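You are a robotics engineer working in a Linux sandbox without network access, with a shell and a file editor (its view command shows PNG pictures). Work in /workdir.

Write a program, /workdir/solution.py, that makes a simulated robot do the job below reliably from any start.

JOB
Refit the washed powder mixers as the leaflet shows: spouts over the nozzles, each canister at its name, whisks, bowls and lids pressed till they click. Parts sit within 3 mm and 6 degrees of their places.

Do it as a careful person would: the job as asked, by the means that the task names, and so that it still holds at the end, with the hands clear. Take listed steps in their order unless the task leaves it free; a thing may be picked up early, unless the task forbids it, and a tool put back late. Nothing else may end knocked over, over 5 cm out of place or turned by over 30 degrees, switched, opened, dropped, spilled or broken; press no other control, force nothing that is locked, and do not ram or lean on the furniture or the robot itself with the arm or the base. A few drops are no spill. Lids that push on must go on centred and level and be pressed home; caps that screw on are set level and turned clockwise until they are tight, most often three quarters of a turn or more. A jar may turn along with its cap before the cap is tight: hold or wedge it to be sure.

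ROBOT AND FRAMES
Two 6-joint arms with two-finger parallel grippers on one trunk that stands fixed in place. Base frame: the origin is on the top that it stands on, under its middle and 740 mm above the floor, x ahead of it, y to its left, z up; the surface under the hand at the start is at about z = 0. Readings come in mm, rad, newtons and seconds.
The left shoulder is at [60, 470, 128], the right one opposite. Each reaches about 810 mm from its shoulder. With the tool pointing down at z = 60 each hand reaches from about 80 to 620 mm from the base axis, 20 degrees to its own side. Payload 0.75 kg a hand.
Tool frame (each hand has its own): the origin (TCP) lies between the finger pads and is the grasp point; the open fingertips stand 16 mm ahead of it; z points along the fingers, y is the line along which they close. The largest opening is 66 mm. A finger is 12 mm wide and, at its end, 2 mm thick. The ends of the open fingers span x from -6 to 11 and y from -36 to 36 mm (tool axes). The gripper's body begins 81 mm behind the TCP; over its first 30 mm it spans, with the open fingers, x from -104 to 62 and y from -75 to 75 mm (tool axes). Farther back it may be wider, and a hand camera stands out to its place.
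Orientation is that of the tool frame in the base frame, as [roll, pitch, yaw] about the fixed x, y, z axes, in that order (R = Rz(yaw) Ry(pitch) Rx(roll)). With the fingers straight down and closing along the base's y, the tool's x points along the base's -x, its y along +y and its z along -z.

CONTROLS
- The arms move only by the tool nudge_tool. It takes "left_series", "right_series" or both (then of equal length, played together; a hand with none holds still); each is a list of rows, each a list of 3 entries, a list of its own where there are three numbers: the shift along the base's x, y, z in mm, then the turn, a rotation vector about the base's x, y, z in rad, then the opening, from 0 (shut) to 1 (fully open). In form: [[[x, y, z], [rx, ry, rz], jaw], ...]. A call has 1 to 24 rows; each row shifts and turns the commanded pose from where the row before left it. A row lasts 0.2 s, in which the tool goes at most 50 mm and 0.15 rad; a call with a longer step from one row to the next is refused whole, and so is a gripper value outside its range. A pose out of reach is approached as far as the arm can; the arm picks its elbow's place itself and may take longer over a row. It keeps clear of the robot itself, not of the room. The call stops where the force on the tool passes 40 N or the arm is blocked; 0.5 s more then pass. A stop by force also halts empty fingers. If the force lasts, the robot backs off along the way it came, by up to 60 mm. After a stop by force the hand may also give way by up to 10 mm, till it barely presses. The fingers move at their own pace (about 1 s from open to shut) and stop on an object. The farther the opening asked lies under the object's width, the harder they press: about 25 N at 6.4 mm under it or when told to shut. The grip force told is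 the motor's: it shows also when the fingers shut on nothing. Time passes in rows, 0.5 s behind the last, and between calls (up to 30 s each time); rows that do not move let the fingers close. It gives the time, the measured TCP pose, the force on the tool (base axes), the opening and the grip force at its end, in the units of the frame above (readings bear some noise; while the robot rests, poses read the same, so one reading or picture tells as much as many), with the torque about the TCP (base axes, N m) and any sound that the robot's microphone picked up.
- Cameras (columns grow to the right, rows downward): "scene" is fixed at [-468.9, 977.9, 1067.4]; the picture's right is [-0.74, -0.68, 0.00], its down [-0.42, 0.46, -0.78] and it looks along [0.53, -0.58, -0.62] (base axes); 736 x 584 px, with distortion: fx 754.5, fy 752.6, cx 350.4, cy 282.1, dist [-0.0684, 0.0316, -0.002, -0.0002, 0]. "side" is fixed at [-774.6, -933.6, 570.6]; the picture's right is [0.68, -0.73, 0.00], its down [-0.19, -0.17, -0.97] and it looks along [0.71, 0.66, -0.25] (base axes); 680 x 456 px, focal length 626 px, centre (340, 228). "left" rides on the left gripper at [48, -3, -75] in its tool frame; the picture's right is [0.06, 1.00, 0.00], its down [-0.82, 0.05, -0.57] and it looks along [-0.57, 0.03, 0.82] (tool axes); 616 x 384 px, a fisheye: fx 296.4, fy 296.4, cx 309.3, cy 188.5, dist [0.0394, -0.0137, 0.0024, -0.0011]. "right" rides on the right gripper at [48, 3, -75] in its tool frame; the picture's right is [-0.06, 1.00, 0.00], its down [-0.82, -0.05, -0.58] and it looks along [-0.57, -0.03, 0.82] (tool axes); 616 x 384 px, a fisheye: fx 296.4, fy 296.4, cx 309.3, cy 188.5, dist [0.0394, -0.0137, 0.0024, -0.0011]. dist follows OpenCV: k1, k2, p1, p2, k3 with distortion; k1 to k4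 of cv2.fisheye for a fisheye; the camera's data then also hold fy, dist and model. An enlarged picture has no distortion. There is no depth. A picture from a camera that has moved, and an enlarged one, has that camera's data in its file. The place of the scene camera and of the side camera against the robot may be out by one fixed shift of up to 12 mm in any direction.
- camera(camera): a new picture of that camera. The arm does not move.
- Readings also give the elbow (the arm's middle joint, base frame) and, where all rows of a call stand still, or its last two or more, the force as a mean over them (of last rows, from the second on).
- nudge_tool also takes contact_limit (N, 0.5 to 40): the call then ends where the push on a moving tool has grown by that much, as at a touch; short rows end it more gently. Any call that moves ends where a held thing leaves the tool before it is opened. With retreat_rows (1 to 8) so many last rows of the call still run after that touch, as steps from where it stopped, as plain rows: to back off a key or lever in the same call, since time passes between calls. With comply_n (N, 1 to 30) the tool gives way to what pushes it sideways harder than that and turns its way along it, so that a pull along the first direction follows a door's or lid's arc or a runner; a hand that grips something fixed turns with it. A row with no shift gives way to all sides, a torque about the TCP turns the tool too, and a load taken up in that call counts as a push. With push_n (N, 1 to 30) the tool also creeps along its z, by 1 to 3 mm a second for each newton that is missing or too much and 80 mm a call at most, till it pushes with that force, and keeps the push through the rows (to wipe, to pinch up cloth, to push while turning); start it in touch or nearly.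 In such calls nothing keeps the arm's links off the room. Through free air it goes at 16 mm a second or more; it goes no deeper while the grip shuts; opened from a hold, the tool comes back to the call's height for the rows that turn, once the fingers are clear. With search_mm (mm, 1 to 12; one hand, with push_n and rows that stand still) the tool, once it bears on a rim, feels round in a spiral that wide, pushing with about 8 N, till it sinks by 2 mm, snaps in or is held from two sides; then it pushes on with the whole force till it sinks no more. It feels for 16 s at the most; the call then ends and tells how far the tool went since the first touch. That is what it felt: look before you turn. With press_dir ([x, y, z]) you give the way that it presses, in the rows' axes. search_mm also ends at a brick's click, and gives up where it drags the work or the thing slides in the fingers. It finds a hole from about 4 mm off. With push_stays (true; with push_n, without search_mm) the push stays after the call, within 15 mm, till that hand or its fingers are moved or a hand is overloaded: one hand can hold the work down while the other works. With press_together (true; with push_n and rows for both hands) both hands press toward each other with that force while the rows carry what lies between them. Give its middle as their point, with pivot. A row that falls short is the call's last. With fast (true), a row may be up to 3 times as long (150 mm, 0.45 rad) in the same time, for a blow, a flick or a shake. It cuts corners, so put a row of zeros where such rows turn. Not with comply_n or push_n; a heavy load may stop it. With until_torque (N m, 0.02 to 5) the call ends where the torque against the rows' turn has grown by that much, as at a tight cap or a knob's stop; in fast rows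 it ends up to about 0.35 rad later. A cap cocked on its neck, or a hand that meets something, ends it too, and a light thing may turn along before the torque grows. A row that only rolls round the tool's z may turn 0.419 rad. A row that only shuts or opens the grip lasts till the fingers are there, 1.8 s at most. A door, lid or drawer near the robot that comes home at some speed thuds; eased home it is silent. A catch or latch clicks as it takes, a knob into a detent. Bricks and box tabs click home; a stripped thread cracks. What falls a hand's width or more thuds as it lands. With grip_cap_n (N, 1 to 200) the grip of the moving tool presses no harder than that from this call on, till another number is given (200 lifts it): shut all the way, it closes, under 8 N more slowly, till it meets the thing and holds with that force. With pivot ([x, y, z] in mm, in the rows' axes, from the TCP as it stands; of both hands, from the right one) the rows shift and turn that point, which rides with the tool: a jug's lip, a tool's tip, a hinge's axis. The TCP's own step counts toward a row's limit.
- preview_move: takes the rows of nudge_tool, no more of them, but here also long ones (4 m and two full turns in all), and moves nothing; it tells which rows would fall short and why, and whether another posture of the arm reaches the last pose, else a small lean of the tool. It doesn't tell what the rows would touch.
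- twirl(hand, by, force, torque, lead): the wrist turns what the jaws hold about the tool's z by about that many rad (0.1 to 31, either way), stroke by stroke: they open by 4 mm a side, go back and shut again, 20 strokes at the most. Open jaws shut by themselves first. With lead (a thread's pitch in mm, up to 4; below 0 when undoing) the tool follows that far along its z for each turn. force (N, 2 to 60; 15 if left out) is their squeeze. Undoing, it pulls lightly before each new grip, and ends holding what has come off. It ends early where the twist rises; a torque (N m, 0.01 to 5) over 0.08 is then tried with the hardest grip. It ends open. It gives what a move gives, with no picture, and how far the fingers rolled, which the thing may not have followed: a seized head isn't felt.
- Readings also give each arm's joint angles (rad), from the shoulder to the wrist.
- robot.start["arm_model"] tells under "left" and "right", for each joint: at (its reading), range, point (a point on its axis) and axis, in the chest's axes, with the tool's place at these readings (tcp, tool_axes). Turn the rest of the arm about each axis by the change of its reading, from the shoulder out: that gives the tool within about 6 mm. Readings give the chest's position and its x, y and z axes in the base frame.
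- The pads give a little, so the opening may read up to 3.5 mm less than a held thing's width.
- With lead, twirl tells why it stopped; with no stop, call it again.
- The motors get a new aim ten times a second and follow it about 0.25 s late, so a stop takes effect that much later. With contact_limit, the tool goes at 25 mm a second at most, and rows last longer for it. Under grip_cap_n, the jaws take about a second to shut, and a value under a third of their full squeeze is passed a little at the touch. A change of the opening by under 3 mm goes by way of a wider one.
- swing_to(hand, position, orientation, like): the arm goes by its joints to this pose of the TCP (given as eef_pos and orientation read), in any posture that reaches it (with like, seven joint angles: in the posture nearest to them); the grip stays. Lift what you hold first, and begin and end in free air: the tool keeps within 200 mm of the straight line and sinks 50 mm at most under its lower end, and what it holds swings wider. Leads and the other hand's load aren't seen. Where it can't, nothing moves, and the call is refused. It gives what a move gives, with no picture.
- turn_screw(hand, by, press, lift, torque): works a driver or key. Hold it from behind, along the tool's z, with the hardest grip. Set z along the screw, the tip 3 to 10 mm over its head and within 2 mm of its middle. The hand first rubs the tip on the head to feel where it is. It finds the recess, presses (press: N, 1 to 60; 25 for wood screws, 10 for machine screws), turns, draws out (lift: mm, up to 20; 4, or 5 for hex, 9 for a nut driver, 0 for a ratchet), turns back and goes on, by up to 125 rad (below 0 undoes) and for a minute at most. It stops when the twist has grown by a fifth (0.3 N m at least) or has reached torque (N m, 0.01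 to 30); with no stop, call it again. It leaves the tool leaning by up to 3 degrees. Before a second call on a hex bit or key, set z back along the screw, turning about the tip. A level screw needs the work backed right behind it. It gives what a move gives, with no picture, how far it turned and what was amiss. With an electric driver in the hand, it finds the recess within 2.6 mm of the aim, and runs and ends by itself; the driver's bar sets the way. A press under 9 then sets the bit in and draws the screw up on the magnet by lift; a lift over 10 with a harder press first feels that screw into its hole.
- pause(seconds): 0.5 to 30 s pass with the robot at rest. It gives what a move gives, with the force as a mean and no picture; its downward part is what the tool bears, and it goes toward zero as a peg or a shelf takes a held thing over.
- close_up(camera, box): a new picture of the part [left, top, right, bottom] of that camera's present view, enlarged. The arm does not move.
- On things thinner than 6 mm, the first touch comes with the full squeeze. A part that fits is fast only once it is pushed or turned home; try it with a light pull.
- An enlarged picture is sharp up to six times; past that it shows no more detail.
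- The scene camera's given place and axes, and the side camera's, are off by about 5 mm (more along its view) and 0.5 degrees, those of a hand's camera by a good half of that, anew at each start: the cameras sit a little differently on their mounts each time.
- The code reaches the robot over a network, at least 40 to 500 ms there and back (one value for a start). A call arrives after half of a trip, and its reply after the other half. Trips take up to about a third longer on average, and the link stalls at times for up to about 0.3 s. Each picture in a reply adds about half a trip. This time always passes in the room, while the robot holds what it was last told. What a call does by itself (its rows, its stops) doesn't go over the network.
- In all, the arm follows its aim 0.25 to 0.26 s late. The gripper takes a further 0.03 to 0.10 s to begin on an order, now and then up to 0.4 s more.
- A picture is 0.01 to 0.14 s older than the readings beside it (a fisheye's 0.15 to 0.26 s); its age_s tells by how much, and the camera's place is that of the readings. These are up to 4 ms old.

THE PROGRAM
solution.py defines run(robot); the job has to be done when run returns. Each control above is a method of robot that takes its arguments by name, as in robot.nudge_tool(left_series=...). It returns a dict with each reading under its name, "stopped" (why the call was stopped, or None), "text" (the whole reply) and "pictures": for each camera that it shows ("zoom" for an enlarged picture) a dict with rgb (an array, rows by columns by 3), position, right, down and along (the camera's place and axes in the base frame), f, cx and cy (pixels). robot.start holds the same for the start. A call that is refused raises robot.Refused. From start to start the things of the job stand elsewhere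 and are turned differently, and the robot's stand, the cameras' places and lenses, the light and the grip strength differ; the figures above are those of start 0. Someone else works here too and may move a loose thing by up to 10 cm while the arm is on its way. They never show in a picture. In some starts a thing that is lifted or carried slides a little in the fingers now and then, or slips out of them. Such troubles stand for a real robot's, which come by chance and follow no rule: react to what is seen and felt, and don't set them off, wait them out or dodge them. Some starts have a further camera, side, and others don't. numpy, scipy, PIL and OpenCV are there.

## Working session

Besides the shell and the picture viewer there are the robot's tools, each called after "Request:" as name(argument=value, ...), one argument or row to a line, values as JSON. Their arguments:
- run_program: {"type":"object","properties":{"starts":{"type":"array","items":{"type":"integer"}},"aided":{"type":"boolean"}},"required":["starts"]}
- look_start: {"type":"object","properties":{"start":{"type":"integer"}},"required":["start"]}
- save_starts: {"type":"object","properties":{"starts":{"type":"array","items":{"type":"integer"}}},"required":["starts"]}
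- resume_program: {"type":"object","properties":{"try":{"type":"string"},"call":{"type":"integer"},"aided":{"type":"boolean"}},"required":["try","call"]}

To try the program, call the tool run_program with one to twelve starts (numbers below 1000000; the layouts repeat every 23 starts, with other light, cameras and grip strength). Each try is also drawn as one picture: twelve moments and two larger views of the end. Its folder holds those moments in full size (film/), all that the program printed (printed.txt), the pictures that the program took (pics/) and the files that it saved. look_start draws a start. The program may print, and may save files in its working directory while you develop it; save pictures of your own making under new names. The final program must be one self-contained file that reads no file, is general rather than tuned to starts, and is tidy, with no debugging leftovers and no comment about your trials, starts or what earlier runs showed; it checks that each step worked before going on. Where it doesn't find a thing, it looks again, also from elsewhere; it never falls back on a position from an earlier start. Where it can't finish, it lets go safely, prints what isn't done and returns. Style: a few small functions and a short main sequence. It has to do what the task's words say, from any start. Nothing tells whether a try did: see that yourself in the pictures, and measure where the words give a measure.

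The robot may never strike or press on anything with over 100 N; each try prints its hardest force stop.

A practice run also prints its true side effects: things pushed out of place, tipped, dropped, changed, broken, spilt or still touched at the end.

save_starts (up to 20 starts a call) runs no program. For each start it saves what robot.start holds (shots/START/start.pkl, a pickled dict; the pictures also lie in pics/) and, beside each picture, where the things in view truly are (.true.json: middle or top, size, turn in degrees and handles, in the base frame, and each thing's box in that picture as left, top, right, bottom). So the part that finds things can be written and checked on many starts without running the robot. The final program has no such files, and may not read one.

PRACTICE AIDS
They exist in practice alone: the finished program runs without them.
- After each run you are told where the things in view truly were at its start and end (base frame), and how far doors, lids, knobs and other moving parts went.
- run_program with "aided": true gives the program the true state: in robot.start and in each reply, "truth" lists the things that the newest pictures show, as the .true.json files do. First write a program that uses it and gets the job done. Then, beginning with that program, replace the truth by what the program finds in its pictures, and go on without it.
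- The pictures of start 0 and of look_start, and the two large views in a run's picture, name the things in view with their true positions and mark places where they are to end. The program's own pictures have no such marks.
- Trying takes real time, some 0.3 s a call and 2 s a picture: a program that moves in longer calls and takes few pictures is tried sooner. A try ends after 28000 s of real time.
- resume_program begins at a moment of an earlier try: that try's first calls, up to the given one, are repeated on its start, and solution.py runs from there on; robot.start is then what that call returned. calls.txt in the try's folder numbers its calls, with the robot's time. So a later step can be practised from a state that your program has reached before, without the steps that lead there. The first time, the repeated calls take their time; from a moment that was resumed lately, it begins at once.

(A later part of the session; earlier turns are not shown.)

```bash
cd /workdir; cat dev/src/d_view.py dev/src/e_arm.py
```

```text
# ------------------------------------------------------------------ vision

class View:
    """One picture, with its lens.  Points are given in the camera's own axes."""

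    def __init__(self, picture):
        self.rgb = picture["rgb"]
        self.stated = from_axes([picture["right"], picture["down"], picture["along"]], picture["position"])
        self.focal = np.array([picture["f"], picture.get("fy", picture["f"])])
        self.centre = np.array([picture["cx"], picture["cy"]]) - 0.5
        self.model, self.dist = picture.get("model"), picture.get("dist")
        self.size = np.array(self.rgb.shape[1::-1])
        self.tones = cv2.GaussianBlur(self.rgb.astype(np.float32), (0, 0), 0.8) + 12

    def project(self, points):
        xy = points[..., :2] / np.maximum(points[..., 2:], 1e-3)
        r = np.maximum(norm(xy, axis=-1, keepdims=True), 1e-9)
        if self.model == "fisheye":
            a = np.arctan(r)
            xy = xy / r * a * np.polyval([*self.dist[::-1], 1], a * a)
        elif self.model:
            k1, k2, p1, p2, k3 = self.dist
            x, y, rr = xy[..., :1], xy[..., 1:], np.minimum(r * r, 1)
            xy = xy * np.polyval([k3, k2, k1, 1], rr) + np.concatenate(
                [2 * p1 * x * y + p2 * (rr + 2 * x * x), p1 * (rr + 2 * y * y) + 2 * p2 * x * y], -1)
        return xy * self.focal + self.centre

    def holds(self, pixels, border=3):
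        return np.all((pixels > border) & (pixels < self.size - 1 - border), -1)


def sample(image, pixels):
    grid = pixels.reshape(-1, pixels.shape[-2], 2).astype(np.float32)
    values = cv2.remap(image, grid[..., 0], grid[..., 1], cv2.INTER_LINEAR, borderMode=cv2.BORDER_REPLICATE)
    return values.reshape(pixels.shape[:-1] + image.shape[2:])


def seen_edges(view, shape, T, screens=NOTHING):
    """The edge rows of a shape at T that the picture shows, past the screens (both in camera axes)."""
    rows = shape.outline(inv(T)[:3, 3])
    points = apply(T, rows[:, :3])
    inside = (points[:, 2] > 10) & view.holds(view.project(points))
    rows, points = rows[inside], points[inside]
    return rows[~hidden(points, np.vstack([apply(T, shape.triangles), screens.triangles]))]


def traced(view, rows, T):
    """The edges' pixels and their unit normals in the picture."""
    points = apply(T, rows[:, :3])
    pixels = view.project(points)
    along = unit(view.project(points + 0.1 * rows[:, 3:6] @ T[:3, :3].T) - pixels)
    return pixels, along[:, ::-1] * [-1, 1]


def steps_across(view, pixels, normals, reach, keep=4):
    """The strongest steps of tone across each edge: where they lie along its normal, and their strength."""
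    across = np.arange(-reach - 2, reach + 3)
    line = pixels[:, None] + across[:, None] * normals[:, None]
    side = (normals[:, ::-1] * [1, -1])[:, None]
    profile = sum(sample(view.tones, line + k * side) for k in (-1.5, 0, 1.5)) / 3
    slope = norm(profile[:, 2:] - profile[:, :-2], axis=2)
    before, here, after = slope[:, :-2], slope[:, 1:-1], slope[:, 2:]
    peaks = np.where((here >= before) & (here > after), here / profile[:, 2:-2].mean(2), 0)
    places = across[2:-2] + 0.5 * (after - before) / np.maximum(2 * here - before - after, 1e-6)
    best = np.argsort(-peaks, axis=1)[:, :keep]
    return np.take_along_axis(places, best, 1), np.take_along_axis(peaks, best, 1)


def pixel_jacobian(view, rows, T, normals):
    """How a step of the pose (as for moved) carries each edge along its normal."""
    points = apply(T, rows[:, :3])
    pixels = view.project(points)
    slope = np.stack([np.sum((view.project(points + 0.01 * e) - pixels) * normals, 1) / 0.01 for e in (X, Y, Z)], 1)
    return np.hstack([slope, np.cross(points - T[:3, 3], slope)])


def best_shift(view, pixels, normals, weights, reach):
    """The shift of the whole outline in the picture that lays it best on edges of the same direction."""
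    gx, gy = (cv2.Sobel(np.log(cv2.GaussianBlur(view.tones, (0, 0), 1.0)), cv2.CV_32F, i, 1 - i, scale=0.25) for i in (1, 0))
    field = np.dstack([np.sum(gx * gx - gy * gy, 2), np.sum(2 * gx * gy, 2)])
    field /= norm(field, axis=2, keepdims=True) + 0.01
    field = np.pad(cv2.GaussianBlur(field, (0, 0), 1.0), ((reach, reach), (reach, reach), (0, 0)))
    doubled = np.c_[normals[:, 0] ** 2 - normals[:, 1] ** 2, 2 * normals[:, 0] * normals[:, 1]] * weights[:, None]
    score = np.zeros((2 * reach + 1,) * 2, np.float32)
    for (u, v), d in list(zip(np.rint(pixels).astype(int), doubled.astype(np.float32)))[::1 + len(pixels) // 700]:
        score += field[v:v + 2 * reach + 1, u:u + 2 * reach + 1] @ d
    return np.array(np.unravel_index(score.argmax(), score.shape))[::-1] - reach


class Fit:
    """A shape's pose in a camera's axes, the weight of that finding, and how well the edges bore it out."""

    def __init__(self, T, weight=np.zeros((6, 6)), support=0.0, count=0):
        self.T, self.weight, self.support, self.count = T, weight, support, count


def fit_shape(view, shape, start, spread, screens=NOTHING, reach=0, stages=(10, 5, 3)):
    """Lay a shape on the picture's edges.  spread is the covariance of the start pose;
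    with reach the outline is first sought that many pixels around."""
    prior, T = np.linalg.inv(spread), start
    for stage, span in enumerate(stages):
        rows = seen_edges(view, shape, T, screens)
        if len(rows) < 12:
            return Fit(start)
        pixels, normals = traced(view, rows, T)
        if reach and stage == 0:
            shift = best_shift(view, pixels, normals, 1 / (0.3 + rows[:, 13]), reach)
            J = pixel_jacobian(view, rows, T, normals) / np.sqrt(len(rows) / 10)
            T = moved(T, np.linalg.solve(J.T @ J + prior, J.T @ (normals @ shift) / np.sqrt(len(rows) / 10)))
            pixels, normals = traced(view, rows, T)
        places, strength = steps_across(view, pixels, normals, span)
        trust = np.clip((strength - 0.03) / 0.12, 0, 1) * np.sqrt(strength / (strength[:, :1] + 1e-6))
        noise = np.hypot(0.45, rows[:, 13] * view.focal[0] / norm(apply(T, rows[:, :3]), axis=1))
        J = pixel_jacobian(view, rows, T, normals)
        for width in span * np.array([0.6, 0.45, 0.3, 0.2, 0.15]):
            miss = places - np.sum((view.project(apply(T, rows[:, :3])) - pixels) * normals, 1)[:, None]
            scale = np.hypot(width, 1.5 * noise)[:, None]
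            votes = trust * np.exp(-0.5 * (miss / scale) ** 2)
            pick = votes.argmax(1)[:, None]
            vote, miss = (np.take_along_axis(a, pick, 1)[:, 0] for a in (votes, miss))
            w = vote / (6 * (noise ** 2 + 0.3 * width ** 2))
            weight = J.T @ (J * w[:, None])
            T = moved(T, np.linalg.solve(weight + prior, J.T @ (w * miss) - prior @ offset(T, start)))
    fit = Fit(T, weight, np.average(vote, weights=1 / (0.3 + rows[:, 13])), len(rows))
    fit.rows, fit.vote, fit.miss, fit.normals, fit.w = rows, vote, miss, normals, w  #DEV
    return fit


# -------------------------------------------------------------------- arms

UPPER_ARM, CROOK, FOREARM, HAND = 305.9, 0.1959, 300.0, 199.7
FULL_GAP = 66.0
STICTION = np.array([5, 9.5, 5.5, 2.3, 2, 3.5]) / 1000  # how far each joint's aim leads it before it moves
STILL = np.zeros(6)


class Trouble(Exception):
    """A step did not work out."""


def turn(axis, angles):
    """Rotation matrices about the y (1) or z (2) axis."""
    R, i, j = np.zeros(np.shape(angles) + (3, 3)), (axis + 1) % 3, (axis + 2) % 3
    R[..., axis, axis], R[..., j, i], R[..., i, j] = 1, np.sin(angles), -np.sin(angles)
    R[..., i, i] = R[..., j, j] = np.cos(angles)
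    return R


def linkage(q, shoulder):
    """For joint angles (or many): the tool's pose, a point on each joint's axis, and those axes."""
    q = np.moveaxis(q, -1, 0)
    waist = turn(2, q[0])
    forearm = waist @ turn(1, q[1] + q[2])
    rolled = forearm @ turn(2, q[3])
    T = np.zeros(q.shape[1:] + (4, 4)) + np.eye(4)
    T[..., :3, :3] = rolled @ turn(1, q[4]) @ turn(2, q[5])
    elbow = shoulder + UPPER_ARM * (waist @ turn(1, q[1] + CROOK))[..., 2]
    wrist = elbow + FOREARM * forearm[..., 2]
    T[..., :3, 3] = wrist + HAND * T[..., :3, 2]
    points = np.stack([shoulder + 0 * elbow] * 2 + [elbow] + [wrist] * 3, -2)
    return T, points, np.stack([waist[..., 2], waist[..., 1], waist[..., 1], forearm[..., 2], rolled[..., 1], T[..., :3, 2]], -2)


def joint_angles(T, shoulder):
    """The joint angles for a tool pose (or many); a pose beyond reach gives a straight arm."""
    wrist = T[..., :3, 3] - HAND * T[..., :3, 2] - shoulder
    span = norm(wrist, axis=-1)
    waist, lean = np.arctan2(wrist[..., 1], wrist[..., 0]), np.arccos(wrist[..., 2] / span)
    up, down = (np.arccos(np.clip((a * a + span * span - b * b) / (2 * a * span), -1, 1))
                for a, b in ((UPPER_ARM, FOREARM), (FOREARM, UPPER_ARM)))
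    R = np.swapaxes(turn(2, waist) @ turn(1, lean + down), -1, -2) @ T[..., :3, :3]
    return np.stack([waist, lean - up - CROOK, up + down + CROOK, np.arctan2(R[..., 1, 2], R[..., 0, 2]),
                     np.arccos(np.clip(R[..., 2, 2], -1, 1)), np.arctan2(R[..., 2, 1], -R[..., 2, 0])], -1)


def weight_torques(q):
    """What the arm's own weight puts on each joint (N m)."""
    T, points, axes = linkage(q, np.zeros(3))
    centres = np.array([0.6 * points[2], 0.7 * points[2] + 0.3 * points[3], 0.3 * points[2] + 0.7 * points[3],
                        T[:3, 3] - 115 * T[:3, 2] - 7 * T[:3, 0]])
    borne = np.array([0.8, 0.32, 0.41, 0.72]) * (np.arange(6)[:, None] <= [1, 2, 3, 5])
    return np.sum(np.cross(np.sum(borne[..., None] * (centres - points[:, None]), 1), -0.00981 * Z) * axes, 1)


class Arm:
    """One arm.  Its poses are true ones: the motors' readings put right by self.errors, which are
    six joint offsets, six joint flexes (rad per N m) and a step of the tool on the wrist."""

    def __init__(self, robot, side):
        model = robot.start["arm_model"][side]
        self.robot, self.side, self.reading = robot, side, robot.start
        self.shoulder = np.add(model["point"][1], robot.start["chest position"])
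        self.limits = np.array(model["range"])[[0, 1, 3, 4, 5, 6]]
        self.lens = View(robot.start["pictures"][side])
        self.mount = inv(self.read_pose()) @ self.lens.stated
        self.errors, self.fix, self.lead = np.zeros(18), np.eye(4), np.zeros(6)
        self.jaw, self.load = 1.0, None

    def read(self, name):
        return np.array(self.reading[f"{self.side}_{name}"])

    def read_pose(self):
        return pose(Rotation.from_euler("xyz", self.read("orientation")).as_matrix(), self.read("eef_pos"))

    def joints(self):
        return joint_angles(self.read_pose(), self.shoulder)

    def slack(self, q):
        return self.errors[:6] + self.errors[6:12] * weight_torques(q)

    def tool_at(self, q):
        return linkage(q + self.slack(q), self.shoulder)[0] @ moved(np.eye(4), self.errors[12:])

    def tool(self):
        """Where the tool is; self.fix is what the last look at the machine added to the model."""
        return self.fix @ self.tool_at(self.joints())

    def joints_for(self, T):
        q = joint_angles(inv(self.fix) @ T @ inv(moved(np.eye(4), self.errors[12:])), self.shoulder)
        return q - self.slack(q - self.errors[:6])

    def play(self, steps, **options):
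        """Send steps of the tool (as for moved) and tell why they were stopped, if they were."""
        rows = [[s[:3].tolist(), s[3:].tolist(), float(self.jaw)] for s in np.reshape(steps, (-1, 6))]
        for i in range(0, len(rows), 24):
            self.reading = self.robot.nudge_tool(**{f"{self.side}_series": rows[i:i + 24]}, **options)
            if self.reading["stopped"]:
                break
        return self.reading["stopped"]

    def steer(self, path, **options):
        """Move the joints' aims as along a path of joint angles, and keep track of how far they lead the joints."""
        for step in np.diff(path, axis=0):
            self.lead = np.clip(self.lead + step, -STICTION, STICTION)
        T = linkage(path, self.shoulder)[0]
        return self.play([offset(b, a) for a, b in zip(T, T[1:])] + [STILL], **options)

    def follow(self, waypoints, pace=1.0):
        """Go by the joints through closely set waypoints, easing in and out."""
        path = np.vstack([self.joints(), waypoints])
        T = linkage(path, self.shoulder)[0]
        turns = Rotation.from_matrix(T[1:, :3, :3] @ np.swapaxes(T[:-1, :3, :3], 1, 2)).magnitude()
        effort = np.r_[0, np.cumsum(np.maximum(norm(np.diff(T[:, :3, 3], axis=0), axis=1) / 44, turns / 0.135))] / pace
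        speed = np.r_[0.2, 0.6, np.ones(max(0, int(effort[-1]) - 1)), 0.7, 0.4, 0.2, 0.08, 0.03]
        marks = np.r_[0, np.cumsum(speed)] * effort[-1] / speed.sum()
        return self.steer(np.stack([np.interp(marks, effort, column) for column in path.T], 1))

    def slide(self, T, pace=1.0, **options):
        """Go straight to T: first the aims take up the joints' friction, then the joints ease along."""
        start, here = self.joints(), self.tool()
        step = offset(T, here)
        t = np.linspace(0, 1, int(4 + 1.2 * np.sqrt(norm(step[:3]) + 200 * norm(step[3:])) / pace))
        line = np.array([self.joints_for(moved(here, share * step)) for share in t * t * (3 - 2 * t)])
        line -= line[0]
        way = np.sign(line[-1]) * (np.abs(line[-1]) > 0.0012)
        take_up = way * STICTION - np.abs(way) * self.lead
        stopped = self.steer(start + np.vstack([STILL, 0.45 * take_up, 0.8 * take_up, take_up + np.abs(way) * line[1:]]), **options)
        stuck = (way != 0) & ((self.joints() - start) * way < np.minimum(0.0025, np.abs(line[-1]) / 2))
        self.lead[stuck] *= 0.75
        return stopped

    def swivelled(self, point, goal):
        """The tool turned about the wrist, the finest of the joints, so that a point of it lies plumb over the goal."""
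        T = self.tool()
        wrist = T[:3, 3] - HAND * T[:3, 2]
        reach = apply(T, point) - wrist
        wanted = np.r_[(goal - wrist)[:2], 0]
        wanted[2] = -np.sqrt(reach @ reach - wanted @ wanted)
        return pose(rot(np.cross(unit(reach), unit(wanted))), wrist) @ shifted(T, -wrist)

    def settle(self, T, point=(0, 0, 0), within=1.0, level=3.0, tries=5):
        """Bring the tool to T, so that one point of it is within so many mm of its place sideways and in level."""
        goal = apply(T, point)
        for left in range(tries, -1, -1):
            miss = goal - apply(self.tool(), point)
            trail.append('%.1f,%.1f/%.1f' % (norm(miss[:2]), miss[2], norm(offset(T, self.tool())[3:]) / DEG))  #DEV
            near = norm(miss[:2]) < 3.5 and abs(miss[2]) < level and norm(offset(T, self.tool())[3:]) < 0.025
            if not left or (near and norm(miss[:2]) < within):
                log('  settle', *trail); trail.clear()  #DEV
                return
            if self.slide(self.swivelled(point, goal) if near else T):
                raise Trouble("the hand met something")

    def grip(self, gap, **options):
        self.jaw = gap / FULL_GAP
        self.play([STILL] * 2, **options)

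    def look(self, points=None):
        """A picture from the hand's camera, enlarged round the points if there are any."""
        if points is None:
            view = View(self.robot.camera(camera=self.side)["pictures"][self.side])
        else:
            lens = self.lens
            pixels = lens.project(apply(inv(self.tool() @ self.mount), points))
            low, high = np.maximum(pixels.min(0), 0), np.minimum(pixels.max(0), lens.size)
            half = np.clip(max(high - low) / 2, 52, lens.size[1] / 2)
            middle = np.clip((low + high) / 2, half, lens.size - half)
            frame = np.rint(np.r_[middle - half, middle + half]).astype(int).tolist()
            view = View(self.robot.close_up(camera=self.side, box=frame)["pictures"]["zoom"])
        view.arm, view.joints, view.gap = self, self.joints(), self.read("finger_gap")
        view.camera, view.screens = self.tool() @ self.mount, fingers(view.gap).placed(inv(self.mount)).edgeless()
        return view
```

```bash
cd /workdir; cat dev/src/f_gauge.py dev/src/g_room.py dev/src/h_start.py dev/src/i_kinds.py dev/src/j_plan.py
```

```text
# ------------------------------------------------------------- calibration

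def spread(mm, degrees):
    """A pose's covariance from its standard errors, each one number or three."""
    return np.diag(np.r_[np.ones(3) * mm, np.ones(3) * degrees * DEG] ** 2)


def lever(arm):
    """Carries a small step about one point to a point that lies by arm from it."""
    return np.block([[np.eye(3), -np.cross(np.eye(3), arm)], [np.zeros((3, 3)), np.eye(3)]])


def both(R):
    return np.kron(np.eye(2), R)


def camera_doubt(view, T, mm, degrees):
    """The covariance that a doubt about the camera's place lays on a thing at T."""
    A = lever(T[:3, 3] - view.camera[:3, 3])
    return A @ spread(mm, degrees) @ A.T


def measure(view, shape, T, doubt, screens=NOTHING, **options):
    """fit_shape for a shape thought to be at T in the room; the screens are given in the room too."""
    eye = inv(view.camera)
    B = both(eye[:3, :3])
    fit = fit_shape(view, shape, eye @ T, B @ doubt @ B.T, view.screens + screens.placed(eye), **options)
    fit.seen, fit.T, fit.weight = fit.T, view.camera @ fit.T, B.T @ fit.weight @ B
    return fit


class Gauge:
    """Finds the machine's place and both arms' errors from the hand cameras' views of the machine."""

    ARM_DOUBT = np.r_[[0.04] * 6, 1e-6, 0.002, 0.007, 0.01, 0.01, 1e-6, [1.0] * 3, [0.005] * 3]
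    MACHINE_DOUBT = np.array([100, 100, 0.3, 1e-4, 1e-4, 0.3])

    def __init__(self, arms, machine):
        self.arms, self.machine, self.sights = arms, machine, []
        self.prior = np.r_[self.ARM_DOUBT, self.ARM_DOUBT, self.MACHINE_DOUBT] ** -2
        self.covariance = np.diag(1 / self.prior)

    def slopes(self, arm, q):
        """How the machine, as seen from these joint angles, parts from the model with each unknown."""
        tool, points, axes = linkage(q + arm.slack(q), arm.shoulder)
        joints = np.vstack([np.cross(axes, self.machine[:3, 3] - points).T, axes.T])
        J = np.hstack([np.zeros((6, 36)), -np.eye(6)])
        first = 18 * self.arms.index(arm)
        J[:, first:first + 18] = np.hstack([joints, joints * weight_torques(q),
                                            lever(self.machine[:3, 3] - tool[:3, 3]) @ both(tool[:3, :3])])
        return J

    def doubt(self, view):
        J = self.slopes(view.arm, view.joints)
        return J @ self.covariance @ J.T + camera_doubt(view, self.machine, 0.8, 0.15)

    def add(self, view, fit):
        doubt = np.linalg.inv(fit.weight + np.linalg.inv(spread(50, 20))) + camera_doubt(view, self.machine, 0.6, 0.1)
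        self.sights.append((view.arm, view.joints, fit.seen, np.linalg.inv(doubt)))
        for robust in (len(self.sights) > 12, True, True):
            self.solve(robust)

    def solve(self, robust):
        H = np.diag(self.prior)
        g = -self.prior * np.r_[self.arms[0].errors, self.arms[1].errors, 0, 0, self.machine[2, 3], 0, 0, 0]
        for arm, q, seen, weight in self.sights:
            miss, J = offset(self.machine, arm.tool_at(q) @ arm.mount @ seen), self.slopes(arm, q)
            weight = weight / (1 + robust * (miss @ weight @ miss) / 15)
            H, g = H + J.T @ weight @ J, g + J.T @ weight @ miss
        self.covariance = np.linalg.inv(H)
        step = self.covariance @ g
        self.arms[0].errors += step[:18]
        self.arms[1].errors += step[18:36]
        self.machine = moved(self.machine, step[36:])


# ------------------------------------------------------ obstacles and paths

def cuboid(x0, x1, y0, y1, z0, z1):
    return flat((x0 + x1) / 2, (y0 + y1) / 2, (z0 + z1) / 2), np.array([x1 - x0, y1 - y0, z1 - z0]) / 2, False


def cylinder(radius, z0, z1, x=0.0, y=0.0):
    return flat(x, y, (z0 + z1) / 2), np.array([radius, radius, (z1 - z0) / 2]), True


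def set_at(T, solids):
    return [(T @ S, half, is_round) for S, half, is_round in solids]


MACHINE_SOLIDS = ([cuboid(-34.3, 39.6, -99.2, 99.2, 0, DECK), cuboid(39.6, 165.2, -99.2, 99.2, 0, TOWER),
                   cuboid(-67.8, -34.3, -79.6, 79.6, BRACKET - 4, BRACKET), cuboid(-36.5, 168, -117.4, 117.4, 0, 3.1)]
                  + [solid for y in LANES for solid in (cuboid(42, 162, y - 32.6, y + 32.6, 100, 148),
                                                        cylinder(14.8, 40, 65, y=y), cylinder(3, 40, 76, y=y))])
ROBOT_SOLIDS = ([cylinder(50, 0, 90)] + set_at(pose(rot(-30 * DEG * Y), (0, 0, 60)), [cylinder(32, 0, 600)])
                + [solid for y in (470, -470) for solid in (cylinder(100, 0, 20, 60, y), cylinder(62, 0, 170, 60, y),
                                                            cuboid(-150, 0, y - 55, y + 55, 0, 70))])


def clearances(balls, solids):
    """How far each ball (x, y, z, radius) stays from the table and the solids."""
    centres = balls[..., :3].reshape(-1, 3)
    gaps, low, high = centres[:, 2].copy(), centres.min(0), centres.max(0)
    for T, half, is_round in solids:
        if norm(np.clip(T[:3, 3], low, high) - T[:3, 3]) < norm(half) + 70:
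            local = np.abs((centres - T[:3, 3]) @ T[:3, :3])
            if is_round:
                local[:, 0], local[:, 1] = np.hypot(local[:, 0], local[:, 1]), 0
            beyond = local - half
            gaps = np.minimum(gaps, norm(np.maximum(beyond, 0), axis=1) + np.minimum(beyond.max(1), 0))
    return gaps.reshape(balls.shape[:-1]) - balls[..., 3]


def hand_balls(gap):
    """Balls that cover the hand, in the tool's axes."""
    half = []
    for z in (15.9, 9, 1, -8, -18):
        u = (15.9 - z) / 67
        half += [(x, y, z, 4 * u) for x in np.linspace(-1.2 - 24 * u, 9 + 13 * u, 3) for y in (7 * u, 1.6 + 30 * u)]
    half += [(x, y, z, 12) for z, xs, ys in ((-33, (-11, 10), (14, 17)), (-50, (-17, 0, 19), (15, 25)), (-68, (-15, 15), (25,)))
             for x in xs for y in ys]
    half = np.array(half) + [0, gap / 2, 0, 0]
    body = [(x, y, -84, 17) for x in (-12, 14) for y in (-60, -36, -12, 12, 36, 60)]
    body += [(50, 0, -78, 17), (34, 0, -86, 14), (-48, 0, -116, 22), (-80, 8, -116, 33), (-80, -8, -116, 33),
             (0, 0, -125, 40), (0, 0, -160, 42), (0, 0, -200, 48)]
    return np.vstack([half, half * [1, -1, 1, 1], body])


def arm_clearance(arm, q, balls, solids):
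    """The least clearance of the forearm and of the balls that ride on the tool, for each row of true joint angles."""
    T, points, _ = linkage(q, arm.shoulder)
    share = np.linspace(0.15, 0.8, 5)[:, None]
    centres = np.concatenate([apply(T, balls[:, :3]), points[:, 2:3] * share + points[:, 3:4] * (1 - share)], 1)
    radii = np.broadcast_to(np.r_[balls[:, 3], [36] * 5][:, None], centres.shape[:2] + (1,))
    return clearances(np.concatenate([centres, radii], -1), solids).min(1)


def joint_room(arm, q):
    """How far true joint angles stay from the joints' limits, a straight elbow and a straight wrist."""
    low, high = arm.limits.T + arm.errors[:6]
    low[2], low[4] = max(CROOK, CROOK + arm.errors[2]) + 0.17, 0.25
    return np.minimum(q - low, high - 0.04 - q).min(-1)


def hand_pose(point, heading, tilt, roll=0.0):
    """The tool leaning toward the heading; with no roll its camera rides behind it."""
    return pose(rot(Z * heading) @ rot(Y * (np.pi - tilt)) @ rot(Z * roll), point)


def raised(arm, q, height):
    """The joint angles with the tool at that height at least, drawn in as far as the arm's reach asks."""
    T = linkage(q, arm.shoulder)[0]
    T[2, 3] = max(T[2, 3], height)
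    wrist = T[:3, 3] - HAND * T[:3, 2] - arm.shoulder
    T[:2, 3] -= wrist[:2] * max(0, 1 - np.sqrt(max(585 ** 2 - wrist[2] ** 2, 100 ** 2)) / norm(wrist[:2]))
    return joint_angles(T, arm.shoulder)


def home(arm):
    return hand_pose(arm.shoulder + [250, 0, 190], 0, 0.1)


def carried_balls(arm):
    balls = hand_balls(max(arm.jaw * FULL_GAP, arm.read("finger_gap")))
    if arm.load:
        points = arm.load.kind.shape.edges[:, :3]
        points = apply(arm.load.in_hand, points[::len(points) // 60])
        balls = np.vstack([balls, np.c_[points, np.full(len(points), 2)]])
    return balls


def routes(arm, start, goal):
    """Waypoints from start to goal, the plainest first."""
    yield [goal]
    for height in (90, 130, 170, 210, 250, 290, 330, 380):
        yield [raised(arm, start, height), raised(arm, goal, height), goal]
    chance = np.random.default_rng(0)
    for _ in range(150):
        a, b = (raised(arm, q, chance.uniform(100, 380)) for q in (start, goal))
        middle = a + (b - a) * chance.uniform(0.1, 0.9, 6) + chance.normal(0, 0.25, 6) + [0, -0.3, 0.2, 0, 0, 0]
        yield [a, middle, b, goal]


def levelled(arm, path):
    """The path with the wrist turned so that the load stays upright on the way."""
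    T = linkage(path, arm.shoulder)[0]
    up = T[:, :3, :3] @ arm.load.in_hand[:3, 2]
    wanted = unit(np.linspace(up[0], up[-1], len(up)))
    wrist = T[:, :3, 3] - HAND * T[:, :3, 2]
    T[:, :3, :3] = rot(2 * np.cross(up, unit(up + wanted))) @ T[:, :3, :3]
    T[:, :3, 3] = wrist + HAND * T[:, :3, 2]
    return joint_angles(T, arm.shoulder)


def clear_path(arm, start, goal, solids):
    """True joint angles from start to goal that keep the hand and its load off the solids, or None."""
    balls = carried_balls(arm)
    ends = arm_clearance(arm, np.array([start, goal]), balls, solids)
    best, best_room = None, -10
    for route in routes(arm, start, goal):
        path = np.vstack([np.linspace(a, b, 14, endpoint=False) for a, b in zip([start] + route, route)] + [goal])
        if arm.load and arm.load.kind in (MATCHA, COCOA):
            path = levelled(arm, path)
        room = 100 * (joint_room(arm, path).min() - min(0, joint_room(arm, path[[0, -1]]).min())) + 5
        if room > best_room and np.abs(np.diff(path, axis=0)).max() < 0.6:
            tips = linkage(path, arm.shoulder)[0][:, :3, 3]
            gone = np.r_[0, np.cumsum(norm(np.diff(tips, axis=0), axis=1) + 100 * norm(np.diff(path[:, 3:], axis=0), axis=1))]
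            wanted = np.minimum(25, np.minimum(ends[0] - 1 + 0.15 * gone, ends[1] - 1 + 0.15 * (gone[-1] - gone)))
            room = min(room, np.min(arm_clearance(arm, path, balls, solids) - wanted))
            if room > best_room:
                best, best_room = path, room
            if room >= 0:
                break
    log('  path room %.0f' % best_room) if best_room < 0 else None  #DEV
    return best


def travel(arm, T, solids):
    """Take the hand and its load to T."""
    path = clear_path(arm, joint_angles(arm.tool(), arm.shoulder), joint_angles(T, arm.shoulder), solids)
    if path is None:
        raise Trouble("no clear way for the hand")
    stopped = arm.follow([arm.joints_for(U) for U in linkage(path[1:], arm.shoulder)[0]], 0.8 if arm.load else 1.0)
    if stopped:
        raise Trouble(f"the hand was stopped on its way: {stopped}")


# ------------------------------------------------------- getting the bearings

def find_mount(arm, views):
    """Where the camera truly sits on the hand, from how it sees the fingers."""
    start, doubt = inv(arm.mount), spread(2.5, 0.3)
    fits = [fit_shape(view, fingers(view.gap), start, doubt, reach=30, stages=(10, 5, 3)) for view in views]
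    fits = [fit for fit in fits if fit.support > 0.7]
    if fits:
        weight = sum(fit.weight for fit in fits) + np.linalg.inv(doubt)
        arm.mount = inv(moved(start, np.linalg.solve(weight, sum(fit.weight @ offset(fit.T, start) for fit in fits))))
    return bool(fits)


def sight_machine(view, gauge, screens=NOTHING):
    """Measure the machine in a view, from where the gauge expects it."""
    doubt = gauge.doubt(view)
    reach = 3 * np.sqrt(np.trace(doubt[:3, :3])) * view.focal[0] / norm(gauge.machine[:3, 3] - view.camera[:3, 3])
    return measure(view, MACHINE, gauge.machine, 2 * doubt, screens, reach=int(np.clip(reach, 8, 60)), stages=(9, 5, 3, 3))


def search_machine(view):
    """The best of many tries to lay the machine on a picture, anywhere between the arms."""
    fits = []
    for x, y, yaw in itertools.product((230, 310, 390), (-80, 0, 80), (-0.1, 0.1)):
        T = flat(x, y, 0, yaw)
        fits.append(measure(view, MACHINE, T, spread((40, 40, 1), (0.1, 0.1, 6)) + camera_doubt(view, T, 8, 2.5),
                            reach=45, stages=(12, 8, 5)))
    best = max(fits, key=lambda fit: fit.support * np.sqrt(fit.count))
    return measure(view, MACHINE, best.T, spread(10, 2), stages=(6, 4, 3))


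# ------------------------------------------------------------ kinds of parts

class Kind:
    """What is known of a thing: its colour, looks and bulk, how many turns leave it the same, and how it may lie."""

    def __init__(self, name, colour, shape, solids, turns, rests=()):
        self.name, self.colour, self.shape, self.solids, self.turns = name, colour, shape, solids, turns
        self.rests, self.specks = [np.eye(4), *rests], shape.specks(60)
        self.size = np.ptp(shape.edges[:, :2], axis=0)

    def seated(self, x, z, depth, over=0.0, clicks=False):
        """Its seat in a lane, how deep it goes into that, and from what height it has to come down."""
        self.seat, self.depth, self.hover, self.clicks = (x, z), depth, max(over, depth) + 16, clicks
        return self

    def gripped(self, *grips, squeeze=25.0):
        """Each grip tells where the fingers meet it (x, height), how low they may go, its width there,
        from which headings, and how much that grip is disliked."""
        rows = []
        for n, (x, height, floor, width, headings, dislike) in enumerate(grips):
            for lean, heading in itertools.product(range(-60, 61, 10), headings):
                bite = min(14, (height - floor - 5 * np.sin(abs(lean) * DEG)) / np.cos(lean * DEG))
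                rows.append((hand_pose((x, 0, height), heading * DEG, lean * DEG) @ flat(-3.5, 0, bite - 15.9), width,
                             dislike + (lean / 35) ** 2 + (max(0, lean - 15) / 25) ** 2, (n, lean, heading % (360 // self.turns))))
        self.grasps, self.widths, self.dislike, family = (np.array(column) for column in zip(*rows))
        self.family, self.squeeze = np.unique(family, axis=0, return_inverse=True)[1].ravel(), squeeze
        return self


def lying(degrees, middle, height):
    """A part tipped over by so many degrees, with the point that far up its axis at that height."""
    return pose(rot(Y * degrees * DEG), Z * height) @ flat(0, 0, -middle)


def canister(name, colour):
    kind = Kind(name, colour, CANISTER_SHAPE, [cuboid(-55.1, 55.1, -27.9, 27.9, 0, 100), cuboid(-106, -55, -9.2, 9.2, 5, 32)], 1)
    return kind.seated(BAY_X, TOWER, 7.9).gripped(*[(x, 86, 70, 55.8, (0, 180), d) for x, d in ((-8, 0), (-25, 1.5), (10, 1.5))])


ROUND = range(0, 360, 15)
SEAL = (Kind("seal", "red", SEAL_SHAPE, [cylinder(20, 0, 9)], 24)
        .seated(0, DECK, 10.3, 21).gripped((0, 6, 1.5, 40, ROUND, 0), squeeze=6))
WHISK = (Kind("whisk", "white", WHISK_SHAPE, [cylinder(14, 0, 8), cylinder(6.5, 0, 26)], 24)
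         .seated(0, 65, 10.8, clicks=True).gripped((0, 19, 10, 13, ROUND, 0)))
NOZZLE = (Kind("nozzle", "amber", NOZZLE_SHAPE, [cylinder(7.5, 0, 22), cylinder(11.6, 21.6, 34)], 24,
               [flat(0, 0, 8), lying(79.5, 17, 10.4), lying(64, 17, 14)])
          .seated(HOLE_X, BRACKET - 21.6, 21.6).gripped((0, 29, 23.5, 23.1, ROUND, 0)))
BOWL = (Kind("bowl", "grey", CUP + SPOUT, [cylinder(24.1, 0, 40), cylinder(29, 36, 62), cuboid(-57, -20, -5, 5, 7, 28)], 1)
        .seated(0, DECK, 10.3, 36.4, clicks=True).gripped((0, 55, 46, 58, ROUND, 0)))
BOWL.specks = np.vstack([CUP.specks(40), SPOUT.specks(20)])
TRAP = (Kind("steam trap", "black", TRAP_SHAPE, [cylinder(29, 0, 20)], 24)
        .seated(0, DECK + 54, 8).gripped((0, 14.5, 9, 58, ROUND, 0)))
MATCHA, COCOA = canister("matcha canister", "green"), canister("cocoa canister", "brown")
LID = (Kind("lid", "black", LID_SHAPE, [cuboid(-55.5, 55.5, -28.3, 28.3, 0, 13.1), cuboid(-25, 25, -6.6, 6.6, 0, 27.6)], 2)
       .seated(BAY_X, TOWER + 93.2, 6.8, clicks=True).gripped((0, 22, 15, 13.2, (0, 180), 0), (0, 22, 15, 50, (90, 270), 1.5)))
STAND = Kind("nozzle stand", "blue", STAND_SHAPE,
             [cuboid(-50, 50, -25, 25, 0, 8), cylinder(11.5, 0, 22, 26), cylinder(11.5, 0, 22, -26)], 2)
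LEAFLET = Kind("leaflet", "white", LEAFLET_SHAPE,
               [cuboid(0, 97, -212, 212, 0, 265)] + set_at(pose(rot(20 * DEG * Y), (-96.5, 0, 0)), [cuboid(-2, 90, -212, 212, 0, 283)]), 1)
LEAFLET.specks = np.array([(-96.5 + z * 0.364, y, z) for y in range(-203, 204, 14) for z in (6, 16)])


class Thing:
    """A part or a bystander.  lane is set once it is seated; in_hand and width while it is held."""

    def __init__(self, kind, T):
        self.kind, self.T, self.lane, self.in_hand, self.width = kind, T, None, None, None


# ---------------------------------------------------------- choosing grasps

def backed(T, up, back):
    """A tool pose (or many) raised by up and drawn back along its own axis."""
    T = T.copy()
    T[..., :3, 3] += up * Z - back * T[..., :3, 2]
    return T


def opening(width):
    return min(FULL_GAP, width + 18)


def tool_costs(arm, tools, widths, way, solids):
    """How awkward each tool pose is, with its way in and out as (up, back) pairs; inf if it cannot be."""
    q = [joint_angles(backed(tools, *step), arm.shoulder) for step in way]
    room = np.min([joint_room(arm, angles) for angles in q], 0)
    clear = np.where(room > 0, 30.0, -1.0)
    for angles, width in itertools.product(q, set(widths)):
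        rows = np.nonzero((clear > 0) & (widths == width))[0]
        if len(rows):
            clear[rows] = np.minimum(clear[rows], arm_clearance(arm, angles[rows], hand_balls(opening(width)), solids))
    strain = (np.maximum(0, 0.3 - room) / 0.15) ** 2 + 0.1 * q[0][:, 3] ** 2 + 0.03 * q[0][:, 5] ** 2
    return np.where(clear > 1, strain + (np.maximum(0, 10 - clear) / 3) ** 2, np.inf)


def pick_costs(arm, kind, T, solids):
    return tool_costs(arm, T @ kind.grasps, kind.widths, [(8, 0), (5, 20), (5, 60), (30, 0)], solids)


def place_way(kind):
    return [(6, 0), (kind.hover, 0), (15, 40)]


def by_family(kind, costs):
    """For each grasp, the least cost among those that the part's symmetry makes equal to it."""
    least = np.full(len(costs), np.inf)
    np.minimum.at(least, kind.family, costs)
    return least[kind.family]


def place_costs(arm, kind, T, solids):
    return by_family(kind, tool_costs(arm, T @ kind.grasps, kind.widths, place_way(kind), solids))


def turned_ways(kind, T):
    return np.array([T @ flat(0, 0, 0, 2 * np.pi * k / kind.turns) for k in range(kind.turns)])
```

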